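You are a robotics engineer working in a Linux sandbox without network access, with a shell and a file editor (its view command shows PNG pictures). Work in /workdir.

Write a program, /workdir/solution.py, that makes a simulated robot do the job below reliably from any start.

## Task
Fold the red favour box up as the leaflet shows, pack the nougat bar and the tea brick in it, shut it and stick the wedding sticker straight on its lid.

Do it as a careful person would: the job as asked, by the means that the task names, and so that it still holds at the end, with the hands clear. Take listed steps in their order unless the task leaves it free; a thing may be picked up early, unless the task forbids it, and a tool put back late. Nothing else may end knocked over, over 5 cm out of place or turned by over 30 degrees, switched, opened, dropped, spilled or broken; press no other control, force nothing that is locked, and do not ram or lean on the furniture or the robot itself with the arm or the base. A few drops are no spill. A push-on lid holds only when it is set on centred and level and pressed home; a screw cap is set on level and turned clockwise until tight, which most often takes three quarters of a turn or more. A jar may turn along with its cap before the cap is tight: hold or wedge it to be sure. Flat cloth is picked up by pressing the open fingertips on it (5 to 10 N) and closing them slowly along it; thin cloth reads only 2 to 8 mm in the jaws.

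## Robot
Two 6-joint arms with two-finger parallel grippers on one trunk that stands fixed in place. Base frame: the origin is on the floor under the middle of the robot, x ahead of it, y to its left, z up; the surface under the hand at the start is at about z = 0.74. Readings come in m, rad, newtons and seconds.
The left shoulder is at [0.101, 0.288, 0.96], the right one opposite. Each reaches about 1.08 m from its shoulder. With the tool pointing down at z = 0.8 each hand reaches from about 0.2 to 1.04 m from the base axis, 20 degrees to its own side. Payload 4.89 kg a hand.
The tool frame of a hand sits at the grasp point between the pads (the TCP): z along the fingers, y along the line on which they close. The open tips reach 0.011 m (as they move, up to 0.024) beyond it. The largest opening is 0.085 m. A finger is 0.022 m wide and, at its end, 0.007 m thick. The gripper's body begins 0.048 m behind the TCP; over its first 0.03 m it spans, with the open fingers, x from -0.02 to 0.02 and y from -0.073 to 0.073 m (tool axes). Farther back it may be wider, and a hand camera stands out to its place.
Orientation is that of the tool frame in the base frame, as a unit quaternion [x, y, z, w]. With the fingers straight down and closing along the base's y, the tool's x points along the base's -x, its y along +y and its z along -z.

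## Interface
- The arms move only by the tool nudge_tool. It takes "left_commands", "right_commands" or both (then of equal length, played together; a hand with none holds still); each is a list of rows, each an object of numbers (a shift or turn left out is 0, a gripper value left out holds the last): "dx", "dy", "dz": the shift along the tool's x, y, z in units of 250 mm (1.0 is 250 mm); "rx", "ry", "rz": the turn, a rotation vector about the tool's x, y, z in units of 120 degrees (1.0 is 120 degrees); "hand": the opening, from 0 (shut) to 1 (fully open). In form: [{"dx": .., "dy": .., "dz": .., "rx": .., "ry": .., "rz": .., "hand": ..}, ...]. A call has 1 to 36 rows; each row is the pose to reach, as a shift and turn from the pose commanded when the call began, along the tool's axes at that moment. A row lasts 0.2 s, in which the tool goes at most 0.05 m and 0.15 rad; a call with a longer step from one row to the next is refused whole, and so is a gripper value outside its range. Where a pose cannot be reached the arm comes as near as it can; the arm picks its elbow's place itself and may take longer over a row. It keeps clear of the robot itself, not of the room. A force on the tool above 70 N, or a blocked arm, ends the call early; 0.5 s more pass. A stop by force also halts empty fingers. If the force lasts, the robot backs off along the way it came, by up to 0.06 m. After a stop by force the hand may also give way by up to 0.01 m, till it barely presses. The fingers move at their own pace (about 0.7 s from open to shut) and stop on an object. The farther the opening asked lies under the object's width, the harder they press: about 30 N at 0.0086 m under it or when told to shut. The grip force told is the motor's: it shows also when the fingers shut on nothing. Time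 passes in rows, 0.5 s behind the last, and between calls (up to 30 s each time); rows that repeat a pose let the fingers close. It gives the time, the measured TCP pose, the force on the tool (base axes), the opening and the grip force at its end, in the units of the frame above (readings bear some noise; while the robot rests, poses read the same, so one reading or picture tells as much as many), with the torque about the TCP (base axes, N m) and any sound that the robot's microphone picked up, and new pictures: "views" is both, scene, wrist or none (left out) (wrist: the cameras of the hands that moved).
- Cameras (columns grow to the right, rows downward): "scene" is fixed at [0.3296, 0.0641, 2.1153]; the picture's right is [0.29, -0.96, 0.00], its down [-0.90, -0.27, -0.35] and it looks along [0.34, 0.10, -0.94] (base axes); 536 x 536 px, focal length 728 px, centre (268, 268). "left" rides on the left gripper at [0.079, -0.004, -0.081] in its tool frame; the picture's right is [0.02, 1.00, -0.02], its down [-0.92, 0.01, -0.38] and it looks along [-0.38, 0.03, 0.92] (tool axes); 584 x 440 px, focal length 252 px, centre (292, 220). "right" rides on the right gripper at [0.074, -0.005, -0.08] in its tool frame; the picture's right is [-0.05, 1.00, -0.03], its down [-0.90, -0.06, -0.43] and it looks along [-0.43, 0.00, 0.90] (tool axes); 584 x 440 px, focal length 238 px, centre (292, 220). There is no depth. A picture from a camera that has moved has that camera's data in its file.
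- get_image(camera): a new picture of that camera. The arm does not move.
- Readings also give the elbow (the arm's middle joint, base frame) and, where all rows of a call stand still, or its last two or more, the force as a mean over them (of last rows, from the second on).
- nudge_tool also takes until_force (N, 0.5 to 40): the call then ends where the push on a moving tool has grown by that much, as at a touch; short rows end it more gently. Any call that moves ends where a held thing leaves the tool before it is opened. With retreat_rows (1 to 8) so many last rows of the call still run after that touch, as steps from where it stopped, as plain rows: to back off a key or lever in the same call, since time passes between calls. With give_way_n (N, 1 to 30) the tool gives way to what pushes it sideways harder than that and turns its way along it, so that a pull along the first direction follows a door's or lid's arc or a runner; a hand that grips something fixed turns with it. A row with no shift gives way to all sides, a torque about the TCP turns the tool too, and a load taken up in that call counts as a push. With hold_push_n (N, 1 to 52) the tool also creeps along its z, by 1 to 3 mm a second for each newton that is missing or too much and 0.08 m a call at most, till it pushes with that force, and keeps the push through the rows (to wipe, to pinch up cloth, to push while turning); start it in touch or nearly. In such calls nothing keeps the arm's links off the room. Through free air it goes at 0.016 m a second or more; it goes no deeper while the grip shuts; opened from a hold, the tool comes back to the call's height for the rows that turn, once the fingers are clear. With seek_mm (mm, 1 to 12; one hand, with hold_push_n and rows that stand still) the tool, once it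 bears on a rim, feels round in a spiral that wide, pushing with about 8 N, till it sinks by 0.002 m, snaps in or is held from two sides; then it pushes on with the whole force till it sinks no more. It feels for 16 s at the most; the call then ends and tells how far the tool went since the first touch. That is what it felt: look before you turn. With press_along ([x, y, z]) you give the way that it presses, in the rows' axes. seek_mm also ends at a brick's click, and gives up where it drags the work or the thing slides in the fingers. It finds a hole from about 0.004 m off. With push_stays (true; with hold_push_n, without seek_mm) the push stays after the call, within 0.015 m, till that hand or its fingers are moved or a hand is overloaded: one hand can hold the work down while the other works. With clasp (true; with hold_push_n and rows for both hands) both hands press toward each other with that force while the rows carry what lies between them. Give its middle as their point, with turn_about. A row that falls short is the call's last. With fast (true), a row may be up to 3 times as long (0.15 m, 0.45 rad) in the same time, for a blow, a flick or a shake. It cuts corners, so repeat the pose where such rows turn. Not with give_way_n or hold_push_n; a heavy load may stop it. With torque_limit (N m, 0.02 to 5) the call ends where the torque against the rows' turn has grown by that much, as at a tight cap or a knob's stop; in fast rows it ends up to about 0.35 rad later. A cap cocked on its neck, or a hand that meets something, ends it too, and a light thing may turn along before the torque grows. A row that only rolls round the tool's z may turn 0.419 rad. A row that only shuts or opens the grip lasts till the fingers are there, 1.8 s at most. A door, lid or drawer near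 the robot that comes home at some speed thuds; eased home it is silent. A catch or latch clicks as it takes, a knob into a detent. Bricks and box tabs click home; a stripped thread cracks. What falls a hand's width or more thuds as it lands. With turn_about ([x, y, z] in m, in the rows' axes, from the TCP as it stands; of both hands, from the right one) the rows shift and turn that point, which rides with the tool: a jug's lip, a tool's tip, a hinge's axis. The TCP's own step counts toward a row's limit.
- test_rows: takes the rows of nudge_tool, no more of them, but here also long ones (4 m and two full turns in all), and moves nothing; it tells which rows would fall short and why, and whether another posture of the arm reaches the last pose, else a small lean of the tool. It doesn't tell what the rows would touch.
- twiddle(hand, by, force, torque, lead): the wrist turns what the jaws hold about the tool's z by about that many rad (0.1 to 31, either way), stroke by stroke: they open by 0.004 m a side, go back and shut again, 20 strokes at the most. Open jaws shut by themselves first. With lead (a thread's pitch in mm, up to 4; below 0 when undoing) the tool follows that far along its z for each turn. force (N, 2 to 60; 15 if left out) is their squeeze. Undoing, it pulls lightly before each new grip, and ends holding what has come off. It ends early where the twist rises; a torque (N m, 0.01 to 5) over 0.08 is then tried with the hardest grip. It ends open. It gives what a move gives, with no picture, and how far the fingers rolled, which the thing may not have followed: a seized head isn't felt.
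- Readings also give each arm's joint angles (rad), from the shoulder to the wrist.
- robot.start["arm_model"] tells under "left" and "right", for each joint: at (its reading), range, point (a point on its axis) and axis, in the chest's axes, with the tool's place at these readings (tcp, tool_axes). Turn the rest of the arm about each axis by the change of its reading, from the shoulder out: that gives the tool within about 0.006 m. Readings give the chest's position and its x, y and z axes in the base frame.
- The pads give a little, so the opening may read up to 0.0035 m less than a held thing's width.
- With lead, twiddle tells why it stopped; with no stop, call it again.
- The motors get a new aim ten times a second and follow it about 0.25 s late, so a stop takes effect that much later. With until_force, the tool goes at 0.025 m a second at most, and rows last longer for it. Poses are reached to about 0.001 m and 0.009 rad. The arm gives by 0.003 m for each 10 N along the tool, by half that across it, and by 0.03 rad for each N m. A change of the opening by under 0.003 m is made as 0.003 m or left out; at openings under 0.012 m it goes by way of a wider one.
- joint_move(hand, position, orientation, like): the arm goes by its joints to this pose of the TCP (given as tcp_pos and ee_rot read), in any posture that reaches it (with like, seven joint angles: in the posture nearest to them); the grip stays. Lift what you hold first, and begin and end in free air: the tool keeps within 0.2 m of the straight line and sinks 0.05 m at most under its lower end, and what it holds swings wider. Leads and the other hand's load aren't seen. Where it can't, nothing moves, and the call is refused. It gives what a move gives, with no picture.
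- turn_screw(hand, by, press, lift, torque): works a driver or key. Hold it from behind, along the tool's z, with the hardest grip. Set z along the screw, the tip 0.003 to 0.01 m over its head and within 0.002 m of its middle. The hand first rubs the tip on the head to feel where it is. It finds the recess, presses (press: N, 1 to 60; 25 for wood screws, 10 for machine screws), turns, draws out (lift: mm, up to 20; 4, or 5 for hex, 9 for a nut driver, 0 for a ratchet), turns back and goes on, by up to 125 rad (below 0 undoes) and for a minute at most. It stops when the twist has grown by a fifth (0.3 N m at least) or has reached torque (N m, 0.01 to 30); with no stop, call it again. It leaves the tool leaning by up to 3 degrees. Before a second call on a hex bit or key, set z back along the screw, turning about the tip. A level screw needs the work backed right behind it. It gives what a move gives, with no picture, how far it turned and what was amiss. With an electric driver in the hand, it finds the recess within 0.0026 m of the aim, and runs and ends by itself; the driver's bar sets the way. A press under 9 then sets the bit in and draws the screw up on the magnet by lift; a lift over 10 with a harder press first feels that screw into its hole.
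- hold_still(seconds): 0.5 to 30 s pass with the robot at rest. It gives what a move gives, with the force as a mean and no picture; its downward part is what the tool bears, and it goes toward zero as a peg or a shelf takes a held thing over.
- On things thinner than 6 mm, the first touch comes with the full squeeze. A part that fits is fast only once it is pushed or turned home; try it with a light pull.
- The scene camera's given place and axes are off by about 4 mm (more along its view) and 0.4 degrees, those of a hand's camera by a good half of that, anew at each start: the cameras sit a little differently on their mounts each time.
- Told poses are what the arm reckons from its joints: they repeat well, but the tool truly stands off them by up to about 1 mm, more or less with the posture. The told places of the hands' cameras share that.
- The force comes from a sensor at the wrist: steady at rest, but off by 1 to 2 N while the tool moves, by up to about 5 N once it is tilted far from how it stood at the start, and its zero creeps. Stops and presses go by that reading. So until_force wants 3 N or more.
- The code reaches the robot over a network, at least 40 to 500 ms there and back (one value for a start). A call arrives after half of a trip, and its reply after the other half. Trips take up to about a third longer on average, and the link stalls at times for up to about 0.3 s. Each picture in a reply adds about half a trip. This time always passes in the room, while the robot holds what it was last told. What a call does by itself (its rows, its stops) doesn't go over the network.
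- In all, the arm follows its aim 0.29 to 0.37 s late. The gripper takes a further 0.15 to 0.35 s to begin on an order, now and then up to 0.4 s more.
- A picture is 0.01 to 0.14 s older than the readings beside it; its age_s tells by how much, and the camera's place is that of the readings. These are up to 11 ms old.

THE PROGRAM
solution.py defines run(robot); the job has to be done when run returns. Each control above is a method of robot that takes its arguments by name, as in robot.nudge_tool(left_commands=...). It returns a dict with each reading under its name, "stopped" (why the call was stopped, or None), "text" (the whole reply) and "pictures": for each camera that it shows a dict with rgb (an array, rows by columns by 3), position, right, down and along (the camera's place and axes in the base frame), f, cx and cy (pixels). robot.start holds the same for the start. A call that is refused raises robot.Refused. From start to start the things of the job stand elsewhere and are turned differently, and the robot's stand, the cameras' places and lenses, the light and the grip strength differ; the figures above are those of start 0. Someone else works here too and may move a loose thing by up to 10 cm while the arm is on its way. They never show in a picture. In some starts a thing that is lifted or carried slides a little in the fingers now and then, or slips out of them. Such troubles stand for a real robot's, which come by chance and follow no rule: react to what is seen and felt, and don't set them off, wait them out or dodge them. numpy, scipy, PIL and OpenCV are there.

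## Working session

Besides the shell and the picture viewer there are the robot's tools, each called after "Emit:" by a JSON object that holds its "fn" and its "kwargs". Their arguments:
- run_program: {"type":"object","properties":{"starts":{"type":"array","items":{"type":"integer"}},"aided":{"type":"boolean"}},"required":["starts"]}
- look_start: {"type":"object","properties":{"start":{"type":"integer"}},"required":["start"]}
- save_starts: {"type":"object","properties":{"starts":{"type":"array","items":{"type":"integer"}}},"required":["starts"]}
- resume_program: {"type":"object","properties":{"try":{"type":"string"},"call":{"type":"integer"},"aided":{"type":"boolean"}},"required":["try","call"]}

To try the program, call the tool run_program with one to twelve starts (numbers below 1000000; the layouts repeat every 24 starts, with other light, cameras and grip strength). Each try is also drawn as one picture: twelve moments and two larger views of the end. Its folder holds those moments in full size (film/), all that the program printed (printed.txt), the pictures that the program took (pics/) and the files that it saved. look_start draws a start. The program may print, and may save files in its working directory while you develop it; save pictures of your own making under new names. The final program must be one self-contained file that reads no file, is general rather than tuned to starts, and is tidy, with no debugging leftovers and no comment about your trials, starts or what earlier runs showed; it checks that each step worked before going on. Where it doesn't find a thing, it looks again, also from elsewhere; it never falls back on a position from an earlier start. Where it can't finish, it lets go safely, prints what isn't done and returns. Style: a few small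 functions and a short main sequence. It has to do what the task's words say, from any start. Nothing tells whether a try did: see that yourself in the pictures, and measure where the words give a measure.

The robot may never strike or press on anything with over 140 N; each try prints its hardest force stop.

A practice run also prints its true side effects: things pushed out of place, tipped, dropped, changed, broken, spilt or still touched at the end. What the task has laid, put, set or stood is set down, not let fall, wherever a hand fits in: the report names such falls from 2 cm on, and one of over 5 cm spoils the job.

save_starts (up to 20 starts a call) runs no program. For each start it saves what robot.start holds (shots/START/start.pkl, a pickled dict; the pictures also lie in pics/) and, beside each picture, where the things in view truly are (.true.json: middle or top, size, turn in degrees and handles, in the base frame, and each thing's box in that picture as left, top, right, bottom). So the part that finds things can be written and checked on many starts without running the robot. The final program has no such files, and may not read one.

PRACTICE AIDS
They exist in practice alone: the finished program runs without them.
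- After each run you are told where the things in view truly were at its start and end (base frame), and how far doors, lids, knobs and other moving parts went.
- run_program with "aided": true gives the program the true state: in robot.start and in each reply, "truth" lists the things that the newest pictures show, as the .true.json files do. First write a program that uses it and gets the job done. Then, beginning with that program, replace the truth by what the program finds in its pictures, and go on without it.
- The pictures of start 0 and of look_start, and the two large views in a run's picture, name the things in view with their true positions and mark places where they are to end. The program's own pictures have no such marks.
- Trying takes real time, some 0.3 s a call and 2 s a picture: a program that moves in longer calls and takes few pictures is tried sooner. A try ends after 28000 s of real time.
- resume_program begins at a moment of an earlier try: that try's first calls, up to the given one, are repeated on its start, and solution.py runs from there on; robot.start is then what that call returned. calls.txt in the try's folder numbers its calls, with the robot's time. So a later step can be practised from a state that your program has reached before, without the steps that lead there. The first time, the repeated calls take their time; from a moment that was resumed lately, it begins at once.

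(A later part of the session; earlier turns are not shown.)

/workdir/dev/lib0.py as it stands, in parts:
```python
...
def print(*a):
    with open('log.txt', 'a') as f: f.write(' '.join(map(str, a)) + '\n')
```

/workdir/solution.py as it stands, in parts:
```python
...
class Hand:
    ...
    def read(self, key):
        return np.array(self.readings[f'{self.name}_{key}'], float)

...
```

```bash
cd /workdir && sed -n 520,1050p solution.py
```

```text
        cv2.fillPoly(shape, [np.int32(corners[:, 1::-1] / 4 + 75.5)], 1)
    for yaw in range(-90, 90, 3):
        frame = Frame(middle, yaw)
        red = np.float32(view.from_above(view.redness, frame, (460, 460), 4) > RED)
        _, most, _, (column, row) = cv2.minMaxLoc(cv2.matchTemplate(red, shape, cv2.TM_CCORR) / shape.sum())
        best = max(best, (most, yaw, frame.world([4 * row - 160, 4 * column - 160, 0])))
    if best[0] < .7:
        return None
    _, box.yaw, box.origin = best
    fit([view], box, red_edge, placing(box) + [(vars(box), key, 8) for key in 'LWH'], (20, 12, 7, 4))
    return box


def find_table_edge(view, box):
    """A frame on the table's front edge, x into the table: the longest straight line at which its tint ends."""
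    def step(yaw):
        frame = Frame(box.origin, yaw)
        colour = view.from_above(view.colour, frame, (300, 420), 2)[:135]
        inner, outer = colour[4:], colour[:-4]
        sharp = np.minimum(np.linalg.norm(inner - outer, axis=2), .2) * (inner[..., 2] > outer[..., 2])
        steps = (sharp * np.exp(-np.linalg.norm(inner[..., :2] - tint, axis=2) / .4) * (outer[..., 0] < RED)).mean(1)
        steps = np.convolve(steps, [1, 2, 1], 'same')
        return steps.max(), yaw, frame.world((2 * steps.argmax() - 296) * X)

    ground = view.from_above(view.colour, Frame(box.world(150 * X), box.yaw), (150, 330), 6)
    tint = np.median(ground[ground[..., 0] < RED], axis=0)[:2]
    _, yaw, place = max(map(step, span(-45, 45, .5)))
    return Frame(place, yaw)


def bare_table(colour):
    """Marks the large smooth patches of the table's tint in a picture taken from above."""
    colour = cv2.GaussianBlur(colour, (0, 0), 1)
    smooth = np.linalg.norm(cv2.morphologyEx(colour, cv2.MORPH_GRADIENT, np.ones((3, 3))), axis=2) < .06
    tint = np.median(colour[smooth & (colour[..., 2] >= np.median(colour[smooth, 2]))], axis=0)
    plain = smooth & (np.linalg.norm((colour - tint)[..., :2], axis=2) < .13)
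    _, labels, stats, _ = cv2.connectedComponentsWithStats(np.uint8(plain), connectivity=4)
    return np.float32((stats[:, cv2.CC_STAT_AREA] > 150)[labels] & plain)


def bar_likeness(colour, long, wide):
    """How much each cell looks like the middle of a bar that lies along the columns, with bare table round it."""
    bare = np.maximum(bare_table(colour), cv2.blur(colour[..., 0], (3, 3)) > .7)
    covered, near, far = (cv2.boxFilter(bare, -1, (2 * (wide + k) + 1, 2 * (long + k) + 1), normalize=False) for k in (-1, 5, 8))
    free = (far - near) / (12 * (long + wide + 14))
    colour = np.dstack([colour, .15 * cv2.dilate(bare, np.ones((3, 3)))])
    side, end, whole = (cv2.blur(colour, window) for window in ((3, long), (2 * wide - 1, 3), (2 * wide - 1, long)))
    steps, fits = [], covered < .4 * long * wide
    for a in (1, -1):
        inner = np.roll(whole, a * long // 2, 0)
        fits &= (inner[..., 0] < .7) & (inner[..., 2] > 1)
        steps.append(np.linalg.norm(np.roll(end, a * (long - 2), 0) - np.roll(end, a * (long + 3), 0), axis=2))
        for b in (1, -1):
            rim, outer = (np.roll(side, (a * long // 2, b * k), (0, 1)) for k in (wide - 2, wide + 3))
            steps.append(np.minimum(np.linalg.norm(rim - outer, axis=2), np.linalg.norm(inner - outer, axis=2)))
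    return np.sqrt(np.min(steps, 0) * np.mean(steps, 0)) * fits * free ** 2


def seek_bars(view, middle, half, cell=3):
    """The bars about this point of the ground, the plainest first."""
    found = []
    for size, odds in ((BAR, 1), (BAR_ON_EDGE, .6)):
        for yaw in range(-150, 30, 5):
            frame = Frame(middle + size[2] * Z, yaw)
            score = odds * bar_likeness(view.from_above(view.colour, frame, (half, half), cell), *[round(k / 2 / cell) for k in size[:2]])
            while score.max() > .125:
                _, most, _, (column, row) = cv2.minMaxLoc(score)
                place = frame.world([cell * (row - half // cell), cell * (column - half // cell), -size[2] / 2])
                found.append((most, Block(place, yaw, size)))
                cv2.circle(score, (column, row), 12, 0, -1)
    bars = []
    for _, bar in sorted(found, key=lambda entry: -entry[0]):
        if all((abs(other.local(bar.origin))[:2] > (90, 35)).any() for other in bars):
            bars.append(bar)
    return bars


def seek_sticker(view, middle, half):
    """The bright sticker on the dark top of its feeder, about this point of the table: (score, sticker)."""
    pattern = np.full((57, 53), .6, np.float32)
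    pattern[13:52, 6:47], pattern[5:30, 16:37] = 0, 1

    def match(yaw):
        frame = Frame(middle + FEEDER[2] * Z, yaw)
        light = np.log(np.maximum(view.from_above(view.light, frame, (half, half), 3), 70))
        _, most, _, (column, row) = cv2.minMaxLoc(cv2.matchTemplate(light, pattern, cv2.TM_CCOEFF_NORMED))
        return most, Block(frame.world([3 * (row + 17 - half // 3), 3 * (column + 26 - half // 3), 0]), yaw, STICKER)

    return max(map(match, range(-90, 90, 5)), key=lambda entry: entry[0])


def seek_patch(view, evidence, pattern, about, half, turn):
    """Where the pattern, a mm to a cell, gathers the most evidence near a frame: (mean evidence, frame)."""
    def match(yaw):
        frame = Frame(about.origin, yaw)
        sums = cv2.matchTemplate(view.from_above(np.float32(evidence), frame, half, 1), np.float32(pattern), cv2.TM_CCORR)
        _, most, _, (column, row) = cv2.minMaxLoc(sums)
        x, y = np.array([row, column]) - np.subtract(sums.shape, 1) / 2
        return most / pattern.clip(0).sum(), Frame(frame.world([x, y, 0]), yaw)

    return max(map(match, about.yaw + span(-turn, turn, 1.5)), key=lambda entry: entry[0])


def seek_outline(view, block):
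    """A copy of the block, put where the outline of its top shows; None if it does not show near its place."""
    long, wide, high = block.size
    pattern = np.pad(np.pad(np.pad(np.zeros((int(long) - 2, int(wide) - 2)), 1, constant_values=1), 6), 1, constant_values=-.7)
    sharp = np.linalg.norm(cv2.morphologyEx(cv2.GaussianBlur(view.logs, (0, 0), .8), cv2.MORPH_GRADIENT, np.ones((3, 3))), axis=2)
    score, top = seek_patch(view, np.tanh(sharp / .4) * (1 - view.hidden), pattern, Frame(block.world(high / 2 * Z), block.yaw),
                            (long / 2 + 80, wide / 2 + 62), 36)
    if score > .25 and top.near(block, 22, 13):
        return Block(top.world(-high / 2 * Z), top.yaw, block.size)


class Job:
    """The robot's hands, and what its cameras have found."""

    def __init__(self, robot):
        self.robot, readings = robot, dict(robot.start)
        self.hand = {side: Hand(robot, side, readings) for side in SIDES}
        self.errors = {camera: np.zeros(6) for camera in ('scene', 'left', 'right')}
        self.box, self.edge, self.tints = None, None, {}

    def view(self, camera):
        picture = self.robot.get_image(camera=camera)['pictures'][camera]
        return View(picture, self.errors[camera], self.hand.values())

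    def outlooks(self, side):
        """The scene as it shows now; then, with that hand elsewhere, the scene and what the hand sees."""
        yield self.view('scene')
        hand, back = self.hand[side], (self.hand[side].tip(WORLD), self.hand[side].axes(WORLD))
        for x, y in ((420, 480), (700, 480), (720, 250)):
            hand.move(WORLD, ((*back[0][:2], 1030),), ((x, side * y, 1030), tool(0, -15), 85), STILL)
            views = self.view('scene'), self.view(hand.name)
            hand.move(WORLD, ((*back[0][:2], 1030), back[1]), back)
            yield from views

    def find(self, what, side, seek):
        for view in self.outlooks(side):
            found = seek(view)
            if found:
                return found
        raise Trouble(f'{what} is not to be seen')

    def park(self, sides=SIDES):
        for side in sides:
            self.hand[side].move(WORLD, ((400, side * 400, 960), tool(), 85))

    def examine(self, box):
        """Gives close views of the blank from both hands, and the table's height as felt through the card."""
        views = []
        for side, hand in self.hand.items():
            for pose in (((0, side * 130, 150), tool(0, -10)), ((10, side * 90, 90), tool(-90 * side, -15))):
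                hand.move(box, pose, STILL, STILL)
                views.append(self.view(hand.name))
            hand.move(box, ((-60, side * 200, 130), tool(0, -5)))
        hand = max(self.hand.values(), key=lambda hand: hand.slack(box, Z, tool()))
        hand.move(box, (70 * Z, tool(), 0), (25 * Z,))
        check(hand.touch(box, -45 * Z, 4), 'the table is not under the hand')
        hand.push(box, -Z, 4, *[STILL] * 4, push_stays=True)
        table = hand.tip(WORLD)[2] - CARD
        hand.move(box, (100 * Z,))
        return views, table

    def survey(self):
        """Finds the blank, and learns its size and the cameras' errors while it lies still."""
        def blank():
            self.park()
            return self.find('the box', LEFT, lambda view: find_blank(view, 740))

        box = blank()
        for _ in range(4):
            views, table = self.examine(box)
            before, box = box, blank()
            if box.near(before, 2, .7):
                break
        scene = self.view('scene')
        box.origin = scene.point(scene.pixels(box.origin), table)
        cameras = [(error, k, (.4, .4, .4, 4, 4, 8)[k] * (1 if name == 'scene' else .6))
                   for name, error in self.errors.items() for k in range(6)]
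        unknowns = placing(box, 30) + [(vars(box), key, 8) for key in 'LWH'] + cameras
        fit([scene, *views], box, red_edge, unknowns, (30, 20, 12, 7, 4, 2.5))
        self.box, self.edge = box, find_table_edge(scene, box)

    def look(self, *flaps, swings=()):
        """Finds how the box now lies and how these flaps stand; the first may be off by any of the swings."""
        views = [self.view(camera) for camera in self.errors]
        boxes = [self.box, seek_box(views[0], self.box)]
        if boxes[1].near(self.box, 6, 6):
            del boxes[1]
        vars(self.box).update(vars(max(boxes, key=lambda box: settle(views, box, flaps, swings))))

    def angle(self, flap, expected, least, most=180):
        self.box.folds[flap] = expected
        self.look(flap, swings=span(least - expected, min(most - expected, 24), 4))
        self.box.folds[flap] = min(self.box.folds[flap], most)
        return self.box.folds[flap]

    def loose_bars(self, count):
        """So many bars on the table, the pink one first."""
        def lies_free(view, bar):
            covered = view.from_above(np.maximum(view.silhouette(self.box), view.hidden), bar, (60, 15), 3).mean()
            return covered < .6 and 0 < self.edge.local(bar.origin)[0] < 500 and self.box.local(bar.origin)[1] > -60

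        def seek(view):
            bars = [bar for bar in seek_bars(view, self.edge.world([250, 200, 0]), 540) if lies_free(view, bar)][:count]
            return len(bars) == count and sorted(bars, key=lambda bar: -view.from_above(view.redness, bar, (50, 9), 3).mean())

        return self.find('a bar', LEFT, seek)

    def bar_near(self, bar):
        """The bar as the left hand sees it from close by; None if it is no longer there."""
        view = self.view('left')
        bar = seek_outline(view, bar)
        if bar:
            tints, lit = (view.from_above(image, bar, (64, 15), 2) for image in (view.tint, view.lit))
            tint = np.median(tints[lit >= np.median(lit)])
            self.tints[tint > .12] = tint
        return bar

    def packed_bars(self):
        """The middles of the tops of the bars that the left hand sees in the box, the hindmost first."""
        view, box = self.view('left'), self.box
        opening = Block(box.world(box.H * Z), box.yaw, (box.W - 8, box.L - 20, 1))
        weight, middle = view.silhouette(opening) * view.lit * (1 - view.hidden), Frame(box.world((CARD + BAR[2]) * Z), box.yaw - 90)
        found = [seek_patch(view, weight * np.maximum(1 - ((view.tint - tint) / .3) ** 2, -.5), np.ones(BAR[:2]), middle,
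                            (box.L / 2 + 6, box.W / 2 + 6), 30) for tint in self.tints.values()]
        return sorted((box.local(top.origin) for score, top in found if score > .1), key=lambda place: -place[0])

    def sticker(self):
        def seek(view):
            score, sticker = seek_sticker(view, self.edge.world([250, -250, 0]), 480)
            return score > .55 and sticker

        return self.find('the sticker', RIGHT, seek)

    def sticker_near(self, sticker):
        """The sticker as the right hand sees it from close by; None if it is no longer there."""
        view = self.view('right')
        sticker = seek_outline(view, sticker)
        if sticker:
            fit([view], sticker, white_edge, placing(sticker, 6), (4, 2, 2))
        return sticker

    def stuck_sticker(self, spot):
        """The sticker as the left hand sees it on the lid; None if it is not there."""
        view, box = self.view('left'), self.box
        lid = view.silhouette(Block(box.world(box.H * Z), box.yaw, (box.W, box.L, 1))) * view.lit * (1 - view.hidden)
        score, top = seek_patch(view, lid * np.sign(.5 - view.tint), np.ones(STICKER[:2]), spot, (70, 110), 45)
        if score > .1:
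            sticker = Block(top.origin, top.yaw, STICKER)
            fit([view], sticker, white_edge, placing(sticker, 6), (4, 2, 2))
            return sticker

    def on_feeder(self, sticker):
        score, seen = seek_sticker(self.view('scene'), sticker.origin - FEEDER[2] * Z, 130)
        return score > .55 and seen.near(sticker, 10, 8)


def bear_on(hand, frame, place, axes, gap, force):
    """Comes down on this place and keeps pressing on it."""
    hand.move(frame, (place + 30 * Z, axes, gap), (place + 15 * Z,))
    check(hand.touch(frame, -25 * Z, 4), 'the card is not under the hand')
    hand.press(force)


def let_go(hand, frame, height):
    hand.shift(frame, 20 * Z, step=10)
    hand.shift(frame, (height - hand.tip(frame)[2]) * Z)


def hold_side_flap(job, side):
    """The wide open fingers keep the blank from turning as well as from sliding."""
    box, hand = job.box, job.hand[side]
    place, axes = np.array([0, side * (box.L / 2 + box.H + 29), CARD]), tool(-90 * side, 0, side * 6)
    hand.move(box, (place + [-10, 0, 107], axes, 85))
    bear_on(hand, box, place, axes, 85, 45)


def hold_floor(job, side):
    box, hand = job.box, job.hand[side]
    place, axes = np.array([35 - box.W / 2, side * (box.L / 2 - 72), CARD]), tool(0, -8, side * 8)
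    hand.move(box, ((-40, side * 120, 100), axes, 0), ((-32, place[1], 100),))
    bear_on(hand, box, place, axes, 0, 45)


def grip_side(job, side):
    box, hand = job.box, job.hand[side]
    place = np.array([32 - box.W / 2, side * (box.L / 2 - 3.5), box.H - 18])
    hand.move(box, (place + 50 * Z, tool(0, -25), 34))
    hand.move(box, (place,), (None, None, 0), *[STILL] * 5, step=12)
    check(6 < hand.width < 13, 'the side wall is not between the fingers')


def hold_rim(job, side, force=40):
    """Bears on the outer edge of a side wall, clear of the lid and of what goes into the box."""
    box, hand = job.box, job.hand[side]
    place = np.array([-14, side * (box.L / 2 + 5), box.H])
    hand.move(box, (place + [0, side * 30, 60], tool(-90 * side, 0, side * 25), 44), (place + 12 * Z,))
    check(hand.touch(box, -20 * Z), 'the rim is not under the hand')
    hand.press(force, box.axes @ [0, -side * .2, 0])


def stand_by(job, side, x=-20):
    """The open hand waits over its end of the box, from where its camera sees the walls."""
    job.hand[side].move(job.box, ((x, side * (job.box.L / 2 + 45), 125), tool(0, -10, side * 10), 85))


def is_folded(job, side, flap, expected, enough):
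    """Whether the flap stands at a wide enough angle; if it seems not to, the hand looks from another place."""
    for x in (-20, -70):
        stand_by(job, side, x)
        if job.angle(flap, expected, -50) > enough:
            return True
    return False


def leave_box(job, side):
    box, hand = job.box, job.hand[side]
    if 2 < hand.width < 14:
        hand.grip(26)
    let_go(hand, box, box.H + 40)
    hand.move(box, ((-30, side * (box.L / 2 + 65), 120),))
    stand_by(job, side)


def change_hands(job, side):
    leave_box(job, -side)
    job.look()
    grip_side(job, side)


def nearer_hand(job):
    return max(SIDES, key=lambda side: job.hand[side].slack(job.box, 130 * X, tool()) + 20 * side)


def pinch(hand, box, *way):
    """Shuts the fingers at the end of the way; if no card is between them, they open and rise."""
    hand.move(box, *way, (None, None, 0), *[STILL] * 6, step=10)
    caught = .8 < hand.width < 6
    if not caught:
        hand.grip(20)
        let_go(hand, box, hand.tip(box)[2] + 60)
    return caught


def front_wall_inset(job):
    """How far the middle part of the front wall's edge lies within the table."""
    box = job.box
    return job.edge.local(box.world([(-box.W / 2 - box.H, y, 0) for y in (-35, 35)]))[:, 0].max()


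def draw_to_edge(job, side):
    """Drags the blank until its front wall overhangs the table, and keeps it down."""
    box, hand = job.box, job.hand[side]
    place = np.array([box.W / 2 - 37, side * 25, CARD])
    for _ in range(4):
        bear_on(hand, box, place, tool(-90 * side, 0, side * 35), 50, 12)
        hand.push(job.edge, -Z, 12, (hand.tip(job.edge) - max(front_wall_inset(job) + 20, 0) * X,), step=5, push_stays=True)
        hand.press(40)
        job.look()
        if np.linalg.norm(hand.tip(box) - place) < 12 and front_wall_inset(job) < -12:
            return
        let_go(hand, box, 50)
    raise Trouble('the blank does not slide')


def take_front_wall(job, side):
    """Lifts the front wall from below, where it overhangs the table, and takes hold of it."""
    box, hand = job.box, job.hand[side]
    crease = np.array([-box.W / 2, side * 26, 0])

    def under_edge(angle, off=0):
        axes = tool(0, np.interp(angle, [20, 55], [-22, 0]))
        return crease + box.H * (Z * sin(angle) - X * cos(angle)) + axes @ [11 + off, 0, 12], axes, 0

    draw_to_edge(job, -side)
    for _ in range(5):
        hand.move(box, (crease + [-box.H - 25, side * 40, 90], tool(0, -22), 0), (under_edge(0, 12)[0] + 34 * Z,))
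        if hand.move(box, under_edge(0, 12), step=5, until_force=8):
            hand.shift(box, [-60, 0, 60])
            job.edge.origin = job.edge.world(-15 * X)
            let_go(job.hand[-side], box, 30)
            draw_to_edge(job, -side)
            continue
        hand.move(box, *map(under_edge, span(0, 85, 5)), *[STILL] * 10, step=6)
        hand.move(box, (crease + [-box.H - 15, 0, box.H],), (crease + [-38, 0, box.H + 15], tool(-90 * side, 0, side * 15), 60))
        way = (crease + [-35, 0, 22],), (crease + [-20, 0, 24],), (crease + (box.H - 22) * Z,)
        if job.angle(('wall', FRONT), 45, 0) > 25 and pinch(hand, box, *way):
            return
    raise Trouble('the front wall does not come up')


def reach_lacking(job, spot, first):
    """By how much the farthest moves of the folding would fall short with the blank at this spot."""
    L, W, H = job.box.L, job.box.W, job.box.H
    poses = [(-first, (W / 2 + H + 38, -first * 70, 80), tool(0, 0, -first * 35)),
             (first, (W / 2 + .8 * (H + W) + 20, first * (L / 2 + 15), 125), tool(0, -15, first * 42)),
             (first, (.85 * W, first * 26, W + H - 25), tool(0, 0, first * 15)), (LEFT, (-20, 0, 90), tool(0, 10))]
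    poses += [(side, (W / 2 + 32, side * (L / 2 + 65), 70), tool(0, 0, side * 52)) for side in SIDES]
    return sum(2 * max(15 - job.hand[side].slack(spot, tip, axes), 0) for side, tip, axes in poses)


def crowding(spot, things, areas):
    """How far the things come into these areas (near x, far x, half width) about the spot."""
    x, y, _ = spot.local([thing.outline() for thing in things]).T
    depths = [np.minimum(np.minimum(x - near, far - x), wide - abs(y)) for near, far, wide in areas]
    return np.maximum(np.max(depths, axis=(0, 1)), 0).sum()


def best_spot(job):
    """Where the blank lies well on the table, in reach of both hands and clear of the other things."""
    box, edge, (L, W, H) = job.box, job.edge, (job.box.L, job.box.W, job.box.H)
    sticker, bars = job.sticker(), job.loose_bars(2)
    feeder = Block(sticker.world(40 * X), sticker.yaw, np.add(FEEDER, 10 * X))
    blank = [(-W / 2, W / 2, L / 2 + 2 * H + 8), (-W / 2 - 20, 1.5 * W + H - 20, L / 2 + 47), (0, 1.5 * W + 2 * H - 9, L / 2 - 16)]
    fingers = [(-25, 25, L / 2 + H + 105), (0, W / 2 + 60, L / 2 + 80)] + [(a - 10, b + 10, c + 10) for a, b, c in blank]
    hands = [(-70, 70, L / 2 + 2 * H + 80), (0, W / 2 + 110, L / 2 + 190), (0, W / 2 + H + 80, 200), (0, 2 * (W + H) - 40, L / 2 + 30)]
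    corners = [(-W / 2 + back, side * y, 0) for side in SIDES for back, y in ((0, L / 2), (30, L / 2 + 2 * H))]
    depth, across, _ = edge.local(box.origin)
    start = edge.world([min(depth, depth - front_wall_inset(job) - 20), across, 0])

    def cost(spot):
        halfway = Frame((spot.origin + start) / 2, (spot.yaw + box.yaw) / 2)
        return (3 * max(32 - edge.local(spot.world(corners))[:, 0].min(), 0) + 4 * crowding(spot, [feeder], hands)
                + 3 * crowding(spot, bars, fingers) + crowding(halfway, [feeder, *bars], blank)
                + .03 * np.linalg.norm(spot.origin - start) + .05 * abs(spot.yaw - box.yaw))

    spots = [Frame(edge.world([x, across + y, 0]), edge.yaw + turn) for x in span(depth + 10, W / 2 + 28, 12)
             for y in span(-240, 240, 15) for turn in span(-24, 24, 3)]
    best = (np.inf,)
    for least, spot in sorted(zip(map(cost, spots), spots), key=lambda entry: entry[0]):
        if least >= best[0]:
            break
        for first in SIDES:
            best = min(best, (least + reach_lacking(job, spot, first), spot, first), key=lambda entry: entry[0])
    return best[1:]


def slide_blank(job, side, spot):
    """Draws the blank to the spot by its front wall."""
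    box, hand, other = job.box, job.hand[side], job.hand[-side]
    let_go(other, box, 30)
    other.move(box, ((40, -side * 70, 70), None, 0))
    other.move(spot, ((0, -side * 240, 130), tool(0, -10, -side * 20)))
    tip, axes = hand.tip(box), hand.axes(box)
    hand.shift(box, 3 * Z)
    hand.move(spot, (tip + 3 * Z, axes), (tip,), step=10, turn=2.5)
    box.origin, box.yaw = spot.origin, spot.yaw
    box.folds['wall', FRONT] = 90
    job.look(('wall', FRONT))


def break_back_crease(job, side):
    """Swings the floor up by the front wall while the lid is held down, and lays it back."""
    box, hand, other = job.box, job.hand[side], job.hand[-side]
    centre, x = hand.tip(box) + box.W * X, box.W / 2 + box.H + 38

    def swing(first, last):
        hand.move(box, *[(centre + box.W * (Z * sin(angle) - X * cos(angle)),) for angle in span(first, last, 5)])

    other.move(box, ((x - 50, -side * 90, 110), tool(0, -10, -side * 30), 0), ((x, -side * 60, 80), tool(-90 * side, -5, -side * 35)))
    bear_on(other, box, np.array([x, -side * 60, CARD]), tool(-90 * side, 0, -side * 35), 0, 30)
    swing(0, 110)
    hand.wait(5)
    swing(110, 65)
    let_go(other, box, 40)
    other.move(box, ((x, -side * 110, 95),), ((x - 40, -side * 190, 130),))
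    swing(65, 0)


def wall_point(box, end, angle, y, radius=None):
    """Where the shut fingertips are when they bear on the outside of a long wall."""
    radius = radius or box.H - 11
    return np.array([end * (box.W / 2 + 11 + radius * cos(angle) + 1.5 * sin(angle)), y,
                     CARD + radius * sin(angle) - 1.5 * cos(angle)])


def overfold_wall(job, hand, end, way, outlook):
    """Presses a long wall far past upright, and farther if it springs back too much."""
    box, angle = job.box, 149
    for _ in range(3):
        arc = [(wall_point(box, end, a, hand.side * 35),) for a in span(133, angle, 3)]
        hand.move(box, *way, *arc, step=12)
        for _ in range(5):
            miss = hand.tip(box)[2] - arc[-1][0][2] if hand.force(box)[2] < 45 else 0
            hand.move(box, (hand.tip(box) - .9 * miss * Z,), *[STILL] * 4)
        hand.move(box, *way[::-1], *outlook, step=15)
        rest = job.angle(('wall', end), 85, 50)
        if rest > 80 or angle == 162:
            break
        angle = min(angle + 85 - rest, 162)
        hand.move(box, *outlook[::-1])
    check(75 < rest < 100, 'a long wall does not stay upright')


def raise_back_wall(job, side):
    box, hand = job.box, job.hand[side]
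    edge, radius = side * (box.L / 2 - 16), box.H + box.W + 5

    def under_lid(angle, short=0):
        lean = np.interp(angle, [40, 90], [-15, 0])
        axes = tool(0, lean, side * np.interp(angle, [50, 90], [42, 55]))
        place = box.W / 2 * X + radius * (X * cos(angle) + Z * sin(angle)) + rot(Y, lean) @ [11, edge, -15]
        return place + axes[:, 2] * (25 - short), axes, 0

    check(job.angle(('wall', BACK), 55, 20) > 38, 'the back wall does not come up')
    hand.move(box, under_lid(35, 70), *map(under_lid, span(35, 108, 5)), (wall_point(box, BACK, 108, edge, 140),))
    way = [(wall_point(box, BACK, angle, edge), tool(0, 0, side * 55)) for angle in (65, 108, 120, 133)]
    overfold_wall(job, hand, BACK, [*way[1:], (wall_point(box, BACK, 133, side * 35), tool(0, 0, side * 25))], way[:1])
    behind = box.W / 2 + 55
    hand.move(box, ((behind, edge, 70),), ((behind, edge + side * 30, 90),), ((behind - 5, side * 180, 110),), step=15)


def raise_front_wall(job, side):
    box, hand = job.box, job.hand[side]
    before = -box.W / 2 - 75
    way = [(wall_point(box, FRONT, angle, side * 35),) for angle in span(50, 133, 12)]
    hand.move(box, ((-40, side * 190, 100), tool(0, -10, side * 15)), ((before, side * 35, 90),),
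              ((before, side * 35, 15), tool(0, 0, side * 10)), way[0])
    overfold_wall(job, hand, FRONT, way, [(way[0][0] + 55 * Z,), ((-25, side * 70, 115), tool(0, -10, side * 10))])


def fold_long_walls(job, side, spot):
    """One hand folds, the other keeps the blank down; that one is left on its side flap."""
    box, hand = job.box, job.hand[side]
    take_front_wall(job, side)
    slide_blank(job, side, spot)
    break_back_crease(job, side)
    job.hand[-side].move(box, ((0, -side * (box.L / 2 + box.H + 28), 110), tool(0, 0, -side * 10)))
    hold_side_flap(job, -side)
```

```bash
cd /workdir && sed -n 1050,1548p solution.py
```

```text
    hold_side_flap(job, -side)
    hand.grip(70)
    box.folds['wall', FRONT] = 50
    hand.move(box, (hand.tip(box) + [-20, 0, 50],), ((0, side * 190, 150), tool(0, -10, side * 45), 0))
    raise_back_wall(job, side)
    raise_front_wall(job, side)


def turn_front_ear(job, side):
    """Takes the ear between the fingers and turns it in about its crease."""
    box, hand = job.box, job.hand[side]

    def at(angle, gap=4.5, lift=0):
        turn = rot(Y, box.folds['wall', FRONT] - 91) @ rot(Z, -side * angle)
        crease = np.array([-box.W / 2, side * (box.L / 2 - 3.5), lift])
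        return crease + turn @ [0, side * (.45 * box.W - 13), box.H - 27], turn @ tool(90 * side), gap

    now = box.folds['ear', FRONT, side]
    hand.move(box, at(now, 44, 55), at(now, 44), at(now), *[STILL] * 4, *map(at, span(now, 140, 8)), *[STILL] * 15)
    hand.move(box, *map(at, span(140, 82, 8)), at(82, 16), STILL, STILL, at(82, 16, 60))


def sweep_back_ear(job, side):
    """The shut fingers pass under the lid's wing, come behind the ear and sweep it round."""
    box, hand = job.box, job.hand[side]
    behind = 24 + box.H * cos(min(box.folds['wall', BACK], 90)) / 2 - .45 * box.W * sin(min(box.folds['ear', BACK, side], -10))
    way = [((box.W / 2 + x, side * (box.L / 2 - 3.5 + y), z), tool(0, lean_x, side * lean_y), 0)
           for x, y, z, lean_x, lean_y in [
               (-30, 72, 75, 0, 48), (behind, 62, 42, 0, 48), (behind, 26, 15, 0, 50), (0, 28, 15, -3, 50),
               (-20, 26, 16, -10, 50), (-34, 16, 18, -14, 50), (-38, 4, 18, -15, 50), (-38, -12, 18, -15, 50),
               (-34, -23, 15, -15, 49), (-27, -30, 11, -15, 48)]]
    hand.move(box, ((-50, side * (box.L / 2 + 40), 110), tool(0, -5, side * 25), 0), *way[:3])
    hand.move(box, *way[3:], *[STILL] * 20, step=6)
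    hand.move(box, *way[-2:4:-1], ((0, side * (box.L / 2 + 40), 50),), step=15)


def fold_ears(job, side):
    stand_by(job, side)
    job.box.folds.update({('ear', end, side): -12 for end in ENDS})
    for end, fold in ((FRONT, turn_front_ear), (BACK, sweep_back_ear)):
        job.angle(('ear', end, side), -12, -50)
        for _ in range(3):
            fold(job, side)
            if is_folded(job, side, ('ear', end, side), 85, 60):
                break
        check(job.box.folds['ear', end, side] > 45, 'an ear does not stay folded in')


def lift_flap(box, hand, crease, outward, length, axes, force):
    """The shut fingers bear on the flap's cut edge and carry it up round its crease."""
    def ray(angle):
        return outward * cos(angle) + Z * sin(angle)

    edge = crease + outward * (length + 11)
    hand.move(box, (edge - 20 * outward + 45 * Z, axes, 0), (edge - 20 * outward + 12 * Z,))
    hand.touch(box, -11 * Z)
    level = np.clip(hand.tip(box)[2] - 2.3, 0, 2) * Z
    hand.move(box, (edge - 20 * outward + 7 * Z,), (edge + 6 * outward + 7 * Z,), (edge + 6 * outward + level,), step=7)
    hand.move(box, (edge + 5 * outward + level,))
    hand.touch(box, -18 * outward, 3.5)
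    hand.touch(box, -5 * Z, 6)
    hand.push(box, -ray(10), force, *[STILL] * 8, push_stays=True)
    centre = hand.tip(box) - length * outward
    for first, last, step in ((0, 12, 1.5), (12, 32, 3), (32, 54, 4), (54, 74, 4)):
        arc = [(centre + length * ray(angle),) for angle in span(first, last, step)[1:]]
        hand.push(box, -ray((first + last) / 2), force, *arc, push_stays=True)
        if np.linalg.norm(hand.force(box)) < force / 2.5:
            hand.move(box, (centre + length * ray(79) - 12 * Z,), step=5)
            break
    hand.wait(2)
    hand.shift(box, 20 * Z + 3 * outward)


def take_side_flap(job, side):
    """Lifts the end of the side flap and takes hold of it."""
    box, hand, out, angle = job.box, job.hand[side], side * Y, 0
    crease = out * (box.L / 2 + box.H + 3.4)
    for force in (15, 18, 21, 21, 21):
        if angle <= 20:
            hand.move(box, (crease + 40 * out + 110 * Z, tool(-90 * side), 0))
            lift_flap(box, hand, crease, out, box.H + 1, tool(-90 * side), force)
        hand.move(box, (crease + 44 * out + (box.H + 22) * Z, tool(), 70))
        angle = job.angle(('inner', side), max(angle, 35), 0)
        far = np.interp(angle, [45, 62], [44, 20])
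        if angle > 20 and pinch(hand, box, (hand.tip(box) + (far - 44) * out,), (crease + far * out + 16 * Z, tool(0, 0, side * 20)),
                                (crease + .6 * far * out + 20 * Z,), (crease + 3 * out + (box.H - 20) * Z, tool(0, -6))):
            return
    raise Trouble('a side flap does not come up')


def raise_outer_wall(job, side):
    box, hand, out = job.box, job.hand[side], side * Y
    take_side_flap(job, side)
    centre = hand.tip(box) - box.H * out
    hand.move(box, *[(centre + box.H * (out * cos(angle) + Z * sin(angle)),) for angle in span(0, 86, 5)], *[STILL] * 15)
    hand.grip(50)
    hand.shift(box, 40 * Z + 20 * out)
    box.folds.update({('outer', side): 48, ('rim', side): 2, ('inner', side): 34})


def crease_rim(job, side):
    """Tips the inner wall over into the box and presses the rim between the two walls flat."""
    box, hand = job.box, job.hand[side]

    def at(out, up):
        return (-6, side * (box.L / 2 + out + 11), box.H + up), tool(-90 * side, -12), 0

    hand.move(box, at(95, 70), at(95, 10))
    hand.move(box, at(50, 0), at(20, 16), at(-4, 22), at(-14, 14), step=10)
    hand.push(box, -Z, 35, *[STILL] * 5, push_stays=True)
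    hand.push(box, -Z, 35, (hand.tip(box) - side * 7 * Y,), *[STILL] * 20, step=1.5, push_stays=True)
    hand.move(box, at(-15, 10), at(0, 20), at(60, 20), step=10)


def roll_inner_wall(job, side):
    """Straddles both walls of the side and brings them upright over the ears."""
    box, hand, high = job.box, job.hand[side], job.box.H - 14

    def at(angle, radius, lean, gap, short=0):
        axes = tool(0, -7, side * lean)
        outside = np.array([3, side * (box.L / 2 + radius * cos(angle) + 2), 1.5 + radius * sin(angle)])
        return outside - side * axes[:, 1] * max(gap, 11) / 2 - short * axes[:, 2], axes, gap

    hand.move(box, at(42, high, 45, 55, 50), STILL)
    hand.move(box, at(45, high, 45, 55), at(60, high, 45, 55), at(75, high, 38, 54), at(89, high, 25, 52),
              at(90, high - 3, 0, 52), at(90, high - 16, 0, 48), at(90, 22, 0, 36), STILL, step=5, turn=4)


def press_tabs_home(job, side):
    """The fingers shut the two walls on the ears; the palm presses the rim down while they open again."""
    box, hand = job.box, job.hand[side]

    def at(gap, up=0):
        return (box.W / 2 - 26, side * (box.L / 2 + 2 - max(gap, 11) / 2), box.H - 38 + up), tool(0, -40), gap

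    hand.clicks = 0
    for wide in (30, 24, 24):
        hand.move(box, at(wide), STILL, step=3, turn=4)
        hand.move(box, at(14, 1), at(11, 2), at(0, 5), *[STILL] * 5, step=.5)
        hand.shift(box, .15 * hand.force(box)[1] * Y)
        hand.push(box, -Z, 50, *[STILL] * 15, (None, None, 24), *[STILL] * 20, push_stays=True)
        hand.shift(box, 30 * Z)
        if hand.clicks >= 2:
            break
    hand.move(box, ((-5, hand.tip(box)[1], box.H + 25),), step=15)
    return hand.clicks


def fold_side(job, side):
    box = job.box
    leave_box(job, side)
    hold_floor(job, -side)
    job.look()
    raise_outer_wall(job, side)
    let_go(job.hand[-side], box, 110)
    if ('outer', -side) in box.folds:
        grip_side(job, -side)
    else:
        hold_side_flap(job, -side)
    job.look(('outer', side), ('inner', side))
    crease_rim(job, side)
    for _ in range(3):
        roll_inner_wall(job, side)
        clicked = press_tabs_home(job, side)
        stand_by(job, side)
        if clicked:
            break
        box.folds.update({('rim', side): 40, ('inner', side): 60})
        job.angle(('outer', side), 60, 30)
    check(clicked, 'the tabs of a side wall do not click home')
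    box.folds.update({(flap, side): 90 for flap in ('outer', 'rim', 'inner')})
    box.folds.update({flap: 90 for end in ENDS for flap in (('wall', end), ('ear', end, side))})
    check(job.angle(('outer', side), 90, 50, 90) > 84, 'a side wall does not hold')


def sweep_wing(job, side, depth):
    """The shut fingers come behind the wing and sweep it round till it nearly lies on the lid."""
    box, hand = job.box, job.hand[side]
    way = [((box.W / 2 + x, side * (box.L / 2 - 10.4 + y), box.H + 2.5 + z), tool(0, lean_x, side * lean_y), 0)
           for x, y, z, lean_x, lean_y in [
               (-58, 85, 52, 0, 50), (30, 80, 50, 0, 50), (30, 32, 32, 0, 50), (0, 32, 32, -3, 50),
               (-24, 28, 32, -10, 48), (-38, 14, 34, -16, 44), (-40, 0, 36, -20, 40), (-38, -14, 36, -24, 35),
               (-30, -28, 36, -28, 25), (depth - 19, -36, 36, -30, 15)]]
    hand.move(box, *way[:3])
    hand.move(box, *way[3:], *[STILL] * 20, step=6)
    hand.move(box, *way[-2:4:-1], ((0, side * (box.L / 2 + 40), box.H + 50),), step=15)


def fold_wing(job, side):
    for depth, enough in ((-6, 78), (-6, 66), (-1, 60)):
        sweep_wing(job, side, depth)
        if is_folded(job, side, ('wing', side), 90, enough):
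            return
    raise Trouble('a wing of the lid does not stay folded')


def lid_point(box, lid, tuck, radius, off=0):
    """A point on the tuck flap, or off its outer face, at these angles of the lid and the flap."""
    def ray(angle):
        return Z * cos(angle) - X * sin(angle)

    return [box.W / 2, 0, box.H + 2.5] + (box.W - 3) * ray(lid) + radius * ray(lid + tuck) + off * ray(lid + tuck - 90)


def fold_tuck_flap(job, side):
    """Holds the tuck flap and bends it forward while the lid leans back, out of the way of the packing."""
    box, hand = job.box, job.hand[side]

    def at(part, gap=0, off=0):
        lid, tuck = -68 * part, 112 * part
        return lid_point(box, lid, tuck, box.H - 32 + off) + side * 20 * Y, tool(-90 * side, -lid - tuck, side * 20), gap

    hand.move(box, ((-20, side * 120, 280), at(0)[1], 70), at(0, 70, 45))
    check(pinch(hand, box, at(0, 70)), 'the tuck flap is not between the fingers')
    hand.move(box, *map(at, span(0, 1, .05)), *[STILL] * 15)
    hand.move(box, *map(at, span(1, .58, .07)), at(.58, 30), STILL, STILL, at(.58, 30, 50))
    box.folds.update({'lid': -35, 'tuck': 62})
    hand.move(box, ((-30, side * 150, 230), tool(0, -15, side * 10)))
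    stand_by(job, side)
    job.look('lid', 'tuck')
    check(box.folds['tuck'] > 45, 'the tuck flap does not stay folded')


def fold_box(job):
    box, hands = job.box, job.hand
    spot, first = best_spot(job)
    fold_long_walls(job, first, spot)
    fold_ears(job, first)
    hold_side_flap(job, first)
    let_go(hands[-first], box, 110)
    fold_ears(job, -first)
    fold_side(job, first)
    fold_side(job, -first)
    fold_wing(job, -first)
    change_hands(job, -first)
    fold_wing(job, first)
    side = nearer_hand(job)
    if side != first:
        change_hands(job, first)
    fold_tuck_flap(job, side)
    leave_box(job, -side)


def tuck_lid_in(job, side):
    """Straddles the lid and its tuck flap, guides the flap in behind the front wall and presses the lid down."""
    box, hand = job.box, job.hand[side]

    def at(lid, tuck):
        radius = min(box.H - 24, (box.W - 3) * cos(lid) - 7)
        lean = np.interp(lid, [-30, 0, 20, 54, 64, 75], [15, 0, 0, 20, 20, 12])
        front, across, normal = lid_point(box, lid, tuck, radius, 2.5), rot(Y, -lean) @ X, rot(Y, -lid) @ X
        gap = (lid_point(box, lid, 0, 0, 1.5) - front) @ normal / (across @ normal) if lid > 0 else radius + 2
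        return front + across * gap / 2 + side * 25 * Y, tool(-90 * side, -lean), gap

    place, axes, gap = at(box.folds['lid'] - 4, box.folds['tuck'] - 17)
    hand.move(box, ((-30, side * 120, 260), axes, gap), (place + [-20, 0, 55],), (place + 30 * Z,), (place,))
    way = [(-20, 75), (0, 88), (20, 102), (32, 110), (44, 118)]
    hand.move(box, *[at(lid, tuck) for lid, tuck in way if lid > box.folds['lid'] - 4], at(50, 120), step=8)
    if not hand.move(box, at(57, 120), at(63, 117), at(69, 111), at(75, 104), step=4, until_force=15):
        hand.move(box, ((18 - box.W / 2, side * 25, box.H + 12), tool(-90 * side, 0, side * 5), 50), step=4, until_force=30)
        hand.touch(box, -14 * Z, 10)
        hand.push(box, -Z, 15, *[STILL] * 25)
    went_down = hand.tip(box)[2] < box.H + 5
    hand.shift(box, 85 * Z, step=10)
    return went_down


def shut_lid(job):
    box, side = job.box, nearer_hand(job)
    for _ in range(3):
        job.look('lid', 'tuck')
        hold_rim(job, -side)
        went_down = tuck_lid_in(job, side)
        stand_by(job, side)
        leave_box(job, -side)
        box.folds['tuck'] = 80
        if job.angle('lid', 90, 35, 90) > 75:
            check(went_down, 'the lid does not go all the way down')
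            return box.folds.update(lid=90, tuck=90)
    raise Trouble('the lid does not stay shut')


def round_the_lid(job, bar, height):
    """The way between the left end of the box and a bar."""
    box = job.box
    (x, y, _), clear = box.local(bar.origin), box.L / 2 + 125
    return [((-35, clear, height),), ((min(x, 170), max(y, clear), height),)]


def drag(hand, frame, depth, to, axes=None):
    """Comes down on a bar's top and draws it along."""
    if hand.touch(frame, -depth * Z):
        hand.push(frame, -Z, 5, *[STILL] * 3, push_stays=True)
        hand.push(frame, -Z, 5, ((*to[:2], hand.tip(frame)[2]), axes), STILL, step=3)
    hand.shift(frame, 15 * Z)


def way_out(job, bar, others):
    """The shift that brings the bar to where the hand can stand upright over it; nil if it lies well."""
    box, hand = job.box, job.hand[LEFT]
    carton = Block(box.world(35 * X), box.yaw, (box.W + 75, box.L, 1))

    def cost(shift):
        halfway, moved = (Frame(bar.origin + part * shift, bar.yaw) for part in (.5, 1))
        return (crowding(halfway, [carton, *others], [(-75, 75, 26)]) + crowding(moved, [carton], [(-45, 45, 80)])
                + crowding(moved, [carton, *others], [(-75, 75, 26), (-30, 30, 55)]) * 2
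                + max(20 - hand.slack(moved, Z, tool()), 0) / 2 + max(45 - job.edge.local(moved.origin)[0], 0)
                + np.linalg.norm(shift) / 20 + 10 * shift.any())

    return min((rot(Z, turn) @ X * far for far in span(0, 260, 20) for turn in span(0, 345, 15)), key=cost)


def pick_bar(job, bar, *others):
    """Takes the bar across its middle; not if it has been moved, or has first to be drawn nearer."""
    hand, shift = job.hand[LEFT], way_out(job, bar, others)
    if shift.any():
        nearer = np.clip(-140 - hand.slack(bar, Z, tool()), 0, 55) * unit(bar.local(hand.shoulder))[0]
        top = bar.world([nearer, 0, bar.size[2] / 2])
        hand.move(WORLD, (top + 70 * Z, tool(job.box.yaw - 90), 0), (top + 15 * Z,))
        drag(hand, WORLD, 24, top + shift)
        return False
    hand.move(bar, (80 * Z, tool(), 85), (50 * Z,), STILL)
    bar = job.bar_near(bar)
    if not bar:
        return False
    hand.move(bar, ((bar.size[2] / 2 + 15) * Z, tool(), bar.size[1] + 18))
    if hand.touch(bar, -27 * Z, 5):
        return False
    hand.move(bar, (None, None, bar.size[1] - 4), *[STILL] * 5)
    hand.shift(bar, 32 * Z, step=10)
    return holds_bar(hand)


def holds_bar(hand):
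    return hand.width > hand.gap + 1.3


def keep_hold(job):
    """Looks at the box; if it has moved, the right hand bears on its rim anew."""
    before = Frame(job.box.origin, job.box.yaw)
    job.look()
    if not job.box.near(before, 6, 3):
        leave_box(job, RIGHT)
        hold_rim(job, RIGHT, 15)


def set_bar_down(job, x):
    """Carries the bar low to the box's end, over its wall, and lowers it until it meets something."""
    box, hand = job.box, job.hand[LEFT]
    near, far = round_the_lid(job, Frame(hand.tip(WORLD)), hand.tip(box)[2])
    high, lean = hand.tip(box)[2] + box.H - 10, np.clip(-x - 5.5, 0, 11)
    hand.move(box, far, (*near, tool(-90)), step=20)
    keep_hold(job)
    hand.move(box, ((-30, box.L / 2 + 100, high),), ((-30, 0, high), tool(-90, lean)), step=20)
    if holds_bar(hand):
        hand.move(box, ((x, 0, high - 12),), step=10)
        hand.touch(box, -(box.H + 15) * Z, 7)
        hand.move(box, (hand.tip(box) + Z, None, hand.width + 7), *[STILL] * 4)
        hand.move(box, ((x + 20 * sin(lean), 0, max(50, hand.tip(box)[2])),), ((-25, 0, high),), step=10)


def look_into_box(job):
    job.hand[LEFT].move(job.box, ((-25, -15, job.box.H + 25), tool(-90, 0, 15), 0), STILL, STILL)
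    return job.packed_bars()


def slide_bar(job, middle, x):
    """Draws a packed bar to this place across the box, and to the middle along it."""
    box, hand = job.box, job.hand[LEFT]
    place = middle - 10 * X
    hand.move(box, ((min(place[0], 0), place[1], box.H + 15), tool(-90, -place[0] / 2)))
    hand.move(box, (place + 22 * Z,), step=5, until_force=5)
    drag(hand, box, 30, (x - 10, 0), tool(-90, 5 - x / 2))
    hand.move(box, ((-20, 0, box.H + 20),), step=15)


def pack(job):
    """The first bar is laid in the middle and slid to the back wall; the second is laid in front of it."""
    box, hand, packed = job.box, job.hand[LEFT], []
    job.look()
    hold_rim(job, RIGHT, 15)
    for _ in range(20):
        astray = [place for place in packed if abs(place[1]) > max(box.L / 2 - 87, 3)]
        if len(packed) == 1 and packed[0][0] < box.W / 2 - 27:
            slide_bar(job, packed[0], box.W / 2 - 12)
        elif astray:
            slide_bar(job, astray[0], astray[0][0])
        elif len(packed) < 2:
            stand_by(job, LEFT)
            job.park([LEFT])
            keep_hold(job)
            bars = job.loose_bars(2 - len(packed))
            hand.move(box, *round_the_lid(job, bars[0], 125))
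            if not pick_bar(job, *bars):
                let_go(hand, box, 125)
                hand.move(box, *round_the_lid(job, Frame(hand.tip(WORLD)), 125)[::-1])
                continue
            set_bar_down(job, min(packed[0][0] - 43, box.W / 2 - 68) if packed else 0)
        else:
            stand_by(job, LEFT)
            return leave_box(job, RIGHT)
        packed = look_into_box(job)
    raise Trouble('the bars are not both in the box')


def peel_sticker(job):
    """Pinches the end that overhangs the feeder and peels the rest off upward."""
    box, hand = job.box, job.hand[RIGHT]
    for _ in range(5):
        hand.move(box, ((-150, -230, 150), tool(0, -25), 85))
        sticker = job.sticker()
        hand.move(sticker, ((-50, 0, 70), tool(45, -25)), ((-10, 0, 50), tool(90, -25)), STILL)
        sticker = job.sticker_near(sticker)
        if not sticker:
            continue
        hand.move(sticker, ((-55, 0, 16), tool(90, -58), 30))
        if hand.move(sticker, ((-50, 0, 7),), ((-25, 0, 7),), step=5, until_force=6):
            hand.move(sticker, ((-60, 0, 7),), ((-60, 0, 70),), step=10)
            continue
        hand.move(sticker, (None, None, 0), *[STILL] * 6)
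        hand.move(sticker, ((-17, 0, 22), tool(90, -52)), ((-10, 0, 41),), step=2, turn=3)
        hand.move(sticker, ((-15, 0, 75),), step=5)
        hand.move(box, ((-60, -box.L / 2 - 70, box.H + 86), tool(90, -60)), step=15)
        if not job.on_feeder(sticker):
            return
    raise Trouble('the sticker does not come off its feeder')


def aim_sticker(job):
    """Brings the sticker over the spot of the lid that the leaflet shows, and gives that spot."""
    box, hand = job.box, job.hand[RIGHT]
    for _ in range(4):
        job.look()
        before, aside = Frame(box.origin, box.yaw), hand.tip(WORLD)
        spot = Frame(box.world([0, -20, box.H + 1]), box.yaw)
        hand.move(spot, ((-15, 0, 85), tool(90, -66)), step=15)
        job.look()
        if box.near(before, 5, 2):
            return spot
        hand.move(WORLD, (aside,), step=15)
    raise Trouble('the box does not lie still')


def lay_sticker(job, spot):
    """Sets the sticker's far edge on the lid and lays it down; the other hand keeps it there."""
    hand, other = job.hand[RIGHT], job.hand[LEFT]
    hand.move(spot, ((-11, 0, 55),), *[((38 - 62.5 * cos(a), 0, 62.5 * sin(a)),) for a in span(38, 9, 4)], step=5)
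    other.move(spot, ((28, 40, 50), tool(-90, 0, 15), 0))
    bear_on(other, spot, 28 * X, None, 0, 12)
    hand.move(spot, (hand.tip(spot) + [2, 0, 4], None, 12), STILL, STILL, STILL)
    hand.shift(spot, -33 * X, step=1.5)
    hand.shift(spot, [-20, -120, 90])
    other.shift(spot, 15 * Z)


def stick_on(job):
    """Puts the sticker on the lid and presses it on all over."""
    box, hand = job.box, job.hand[LEFT]
    peel_sticker(job)
    spot = aim_sticker(job)
    lay_sticker(job, spot)
    for x in (28, 9, -9, -28):
        for y in (-15, 15):
            hand.move(spot, ((x, y, 8), tool(-90)), ((x, y, 2),))
            hand.push(spot, -Z, 12, *[STILL] * 8)
            hand.shift(spot, 12 * Z)
    hand.move(spot, ((0, -45, 50), tool(-90), 85), STILL, STILL)
    job.look('lid')
    sticker = job.stuck_sticker(spot)
    check(sticker, 'the sticker is not on the lid')
    check(abs(sticker.yaw - box.yaw) < 5, 'the sticker is not straight')


def withdraw(hand):
    """Sets down a bar that the hand carries, lets go and lifts the hand clear."""
    try:
        if hand.width > 15 and holds_bar(hand):
            hand.touch(WORLD, -120 * Z, 7)
        hand.grip(min(hand.width + 12, 85))
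        let_go(hand, WORLD, 1000)
    except (Trouble, hand.robot.Refused) as trouble:
        print(f'The {hand.name} hand is not clear: {trouble}.')


STEPS = [(Job.survey, 'finding the box'), (fold_box, 'folding the box'), (pack, 'packing the bars'),
         (shut_lid, 'shutting the lid'), (stick_on, 'putting the sticker on'), (Job.park, 'parking the hands')]


def run(robot):
    job = Job(robot)
    for done, (step, _) in enumerate(STEPS):
        try:
            step(job)
        except (Trouble, robot.Refused) as trouble:
            print(f"Stopped: {trouble}. Not done: {', '.join(name for _, name in STEPS[done:])}.")
            for hand in job.hand.values():
                withdraw(hand)
            return
    print('The box is folded, packed and shut, and the sticker is on its lid.')
```

```bash
cd /workdir && python3 - <<'E'
import ast,re
s=open('solution.py').read()
t=ast.parse(s)
names=[n.name for n in ast.walk(t) if isinstance(n,(ast.FunctionDef,ast.ClassDef))]
for n in sorted(set(names)):
    if len(re.findall(r'\b'+n+r'\b',s))<2: print('unused',n)
for n in t.body:
    if isinstance(n,ast.Assign):
        for x in ast.walk(n):
            if isinstance(x,ast.Name) and isinstance(x.ctx,ast.Store) and len(re.findall(r'\b'+x.id+r'\b',s))<2: print('unused const',x.id)
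print(re.findall(r'truth|open\(|pickle|imwrite|print\(',s))
E
```

```text
['print(', 'print(', 'print(']
```

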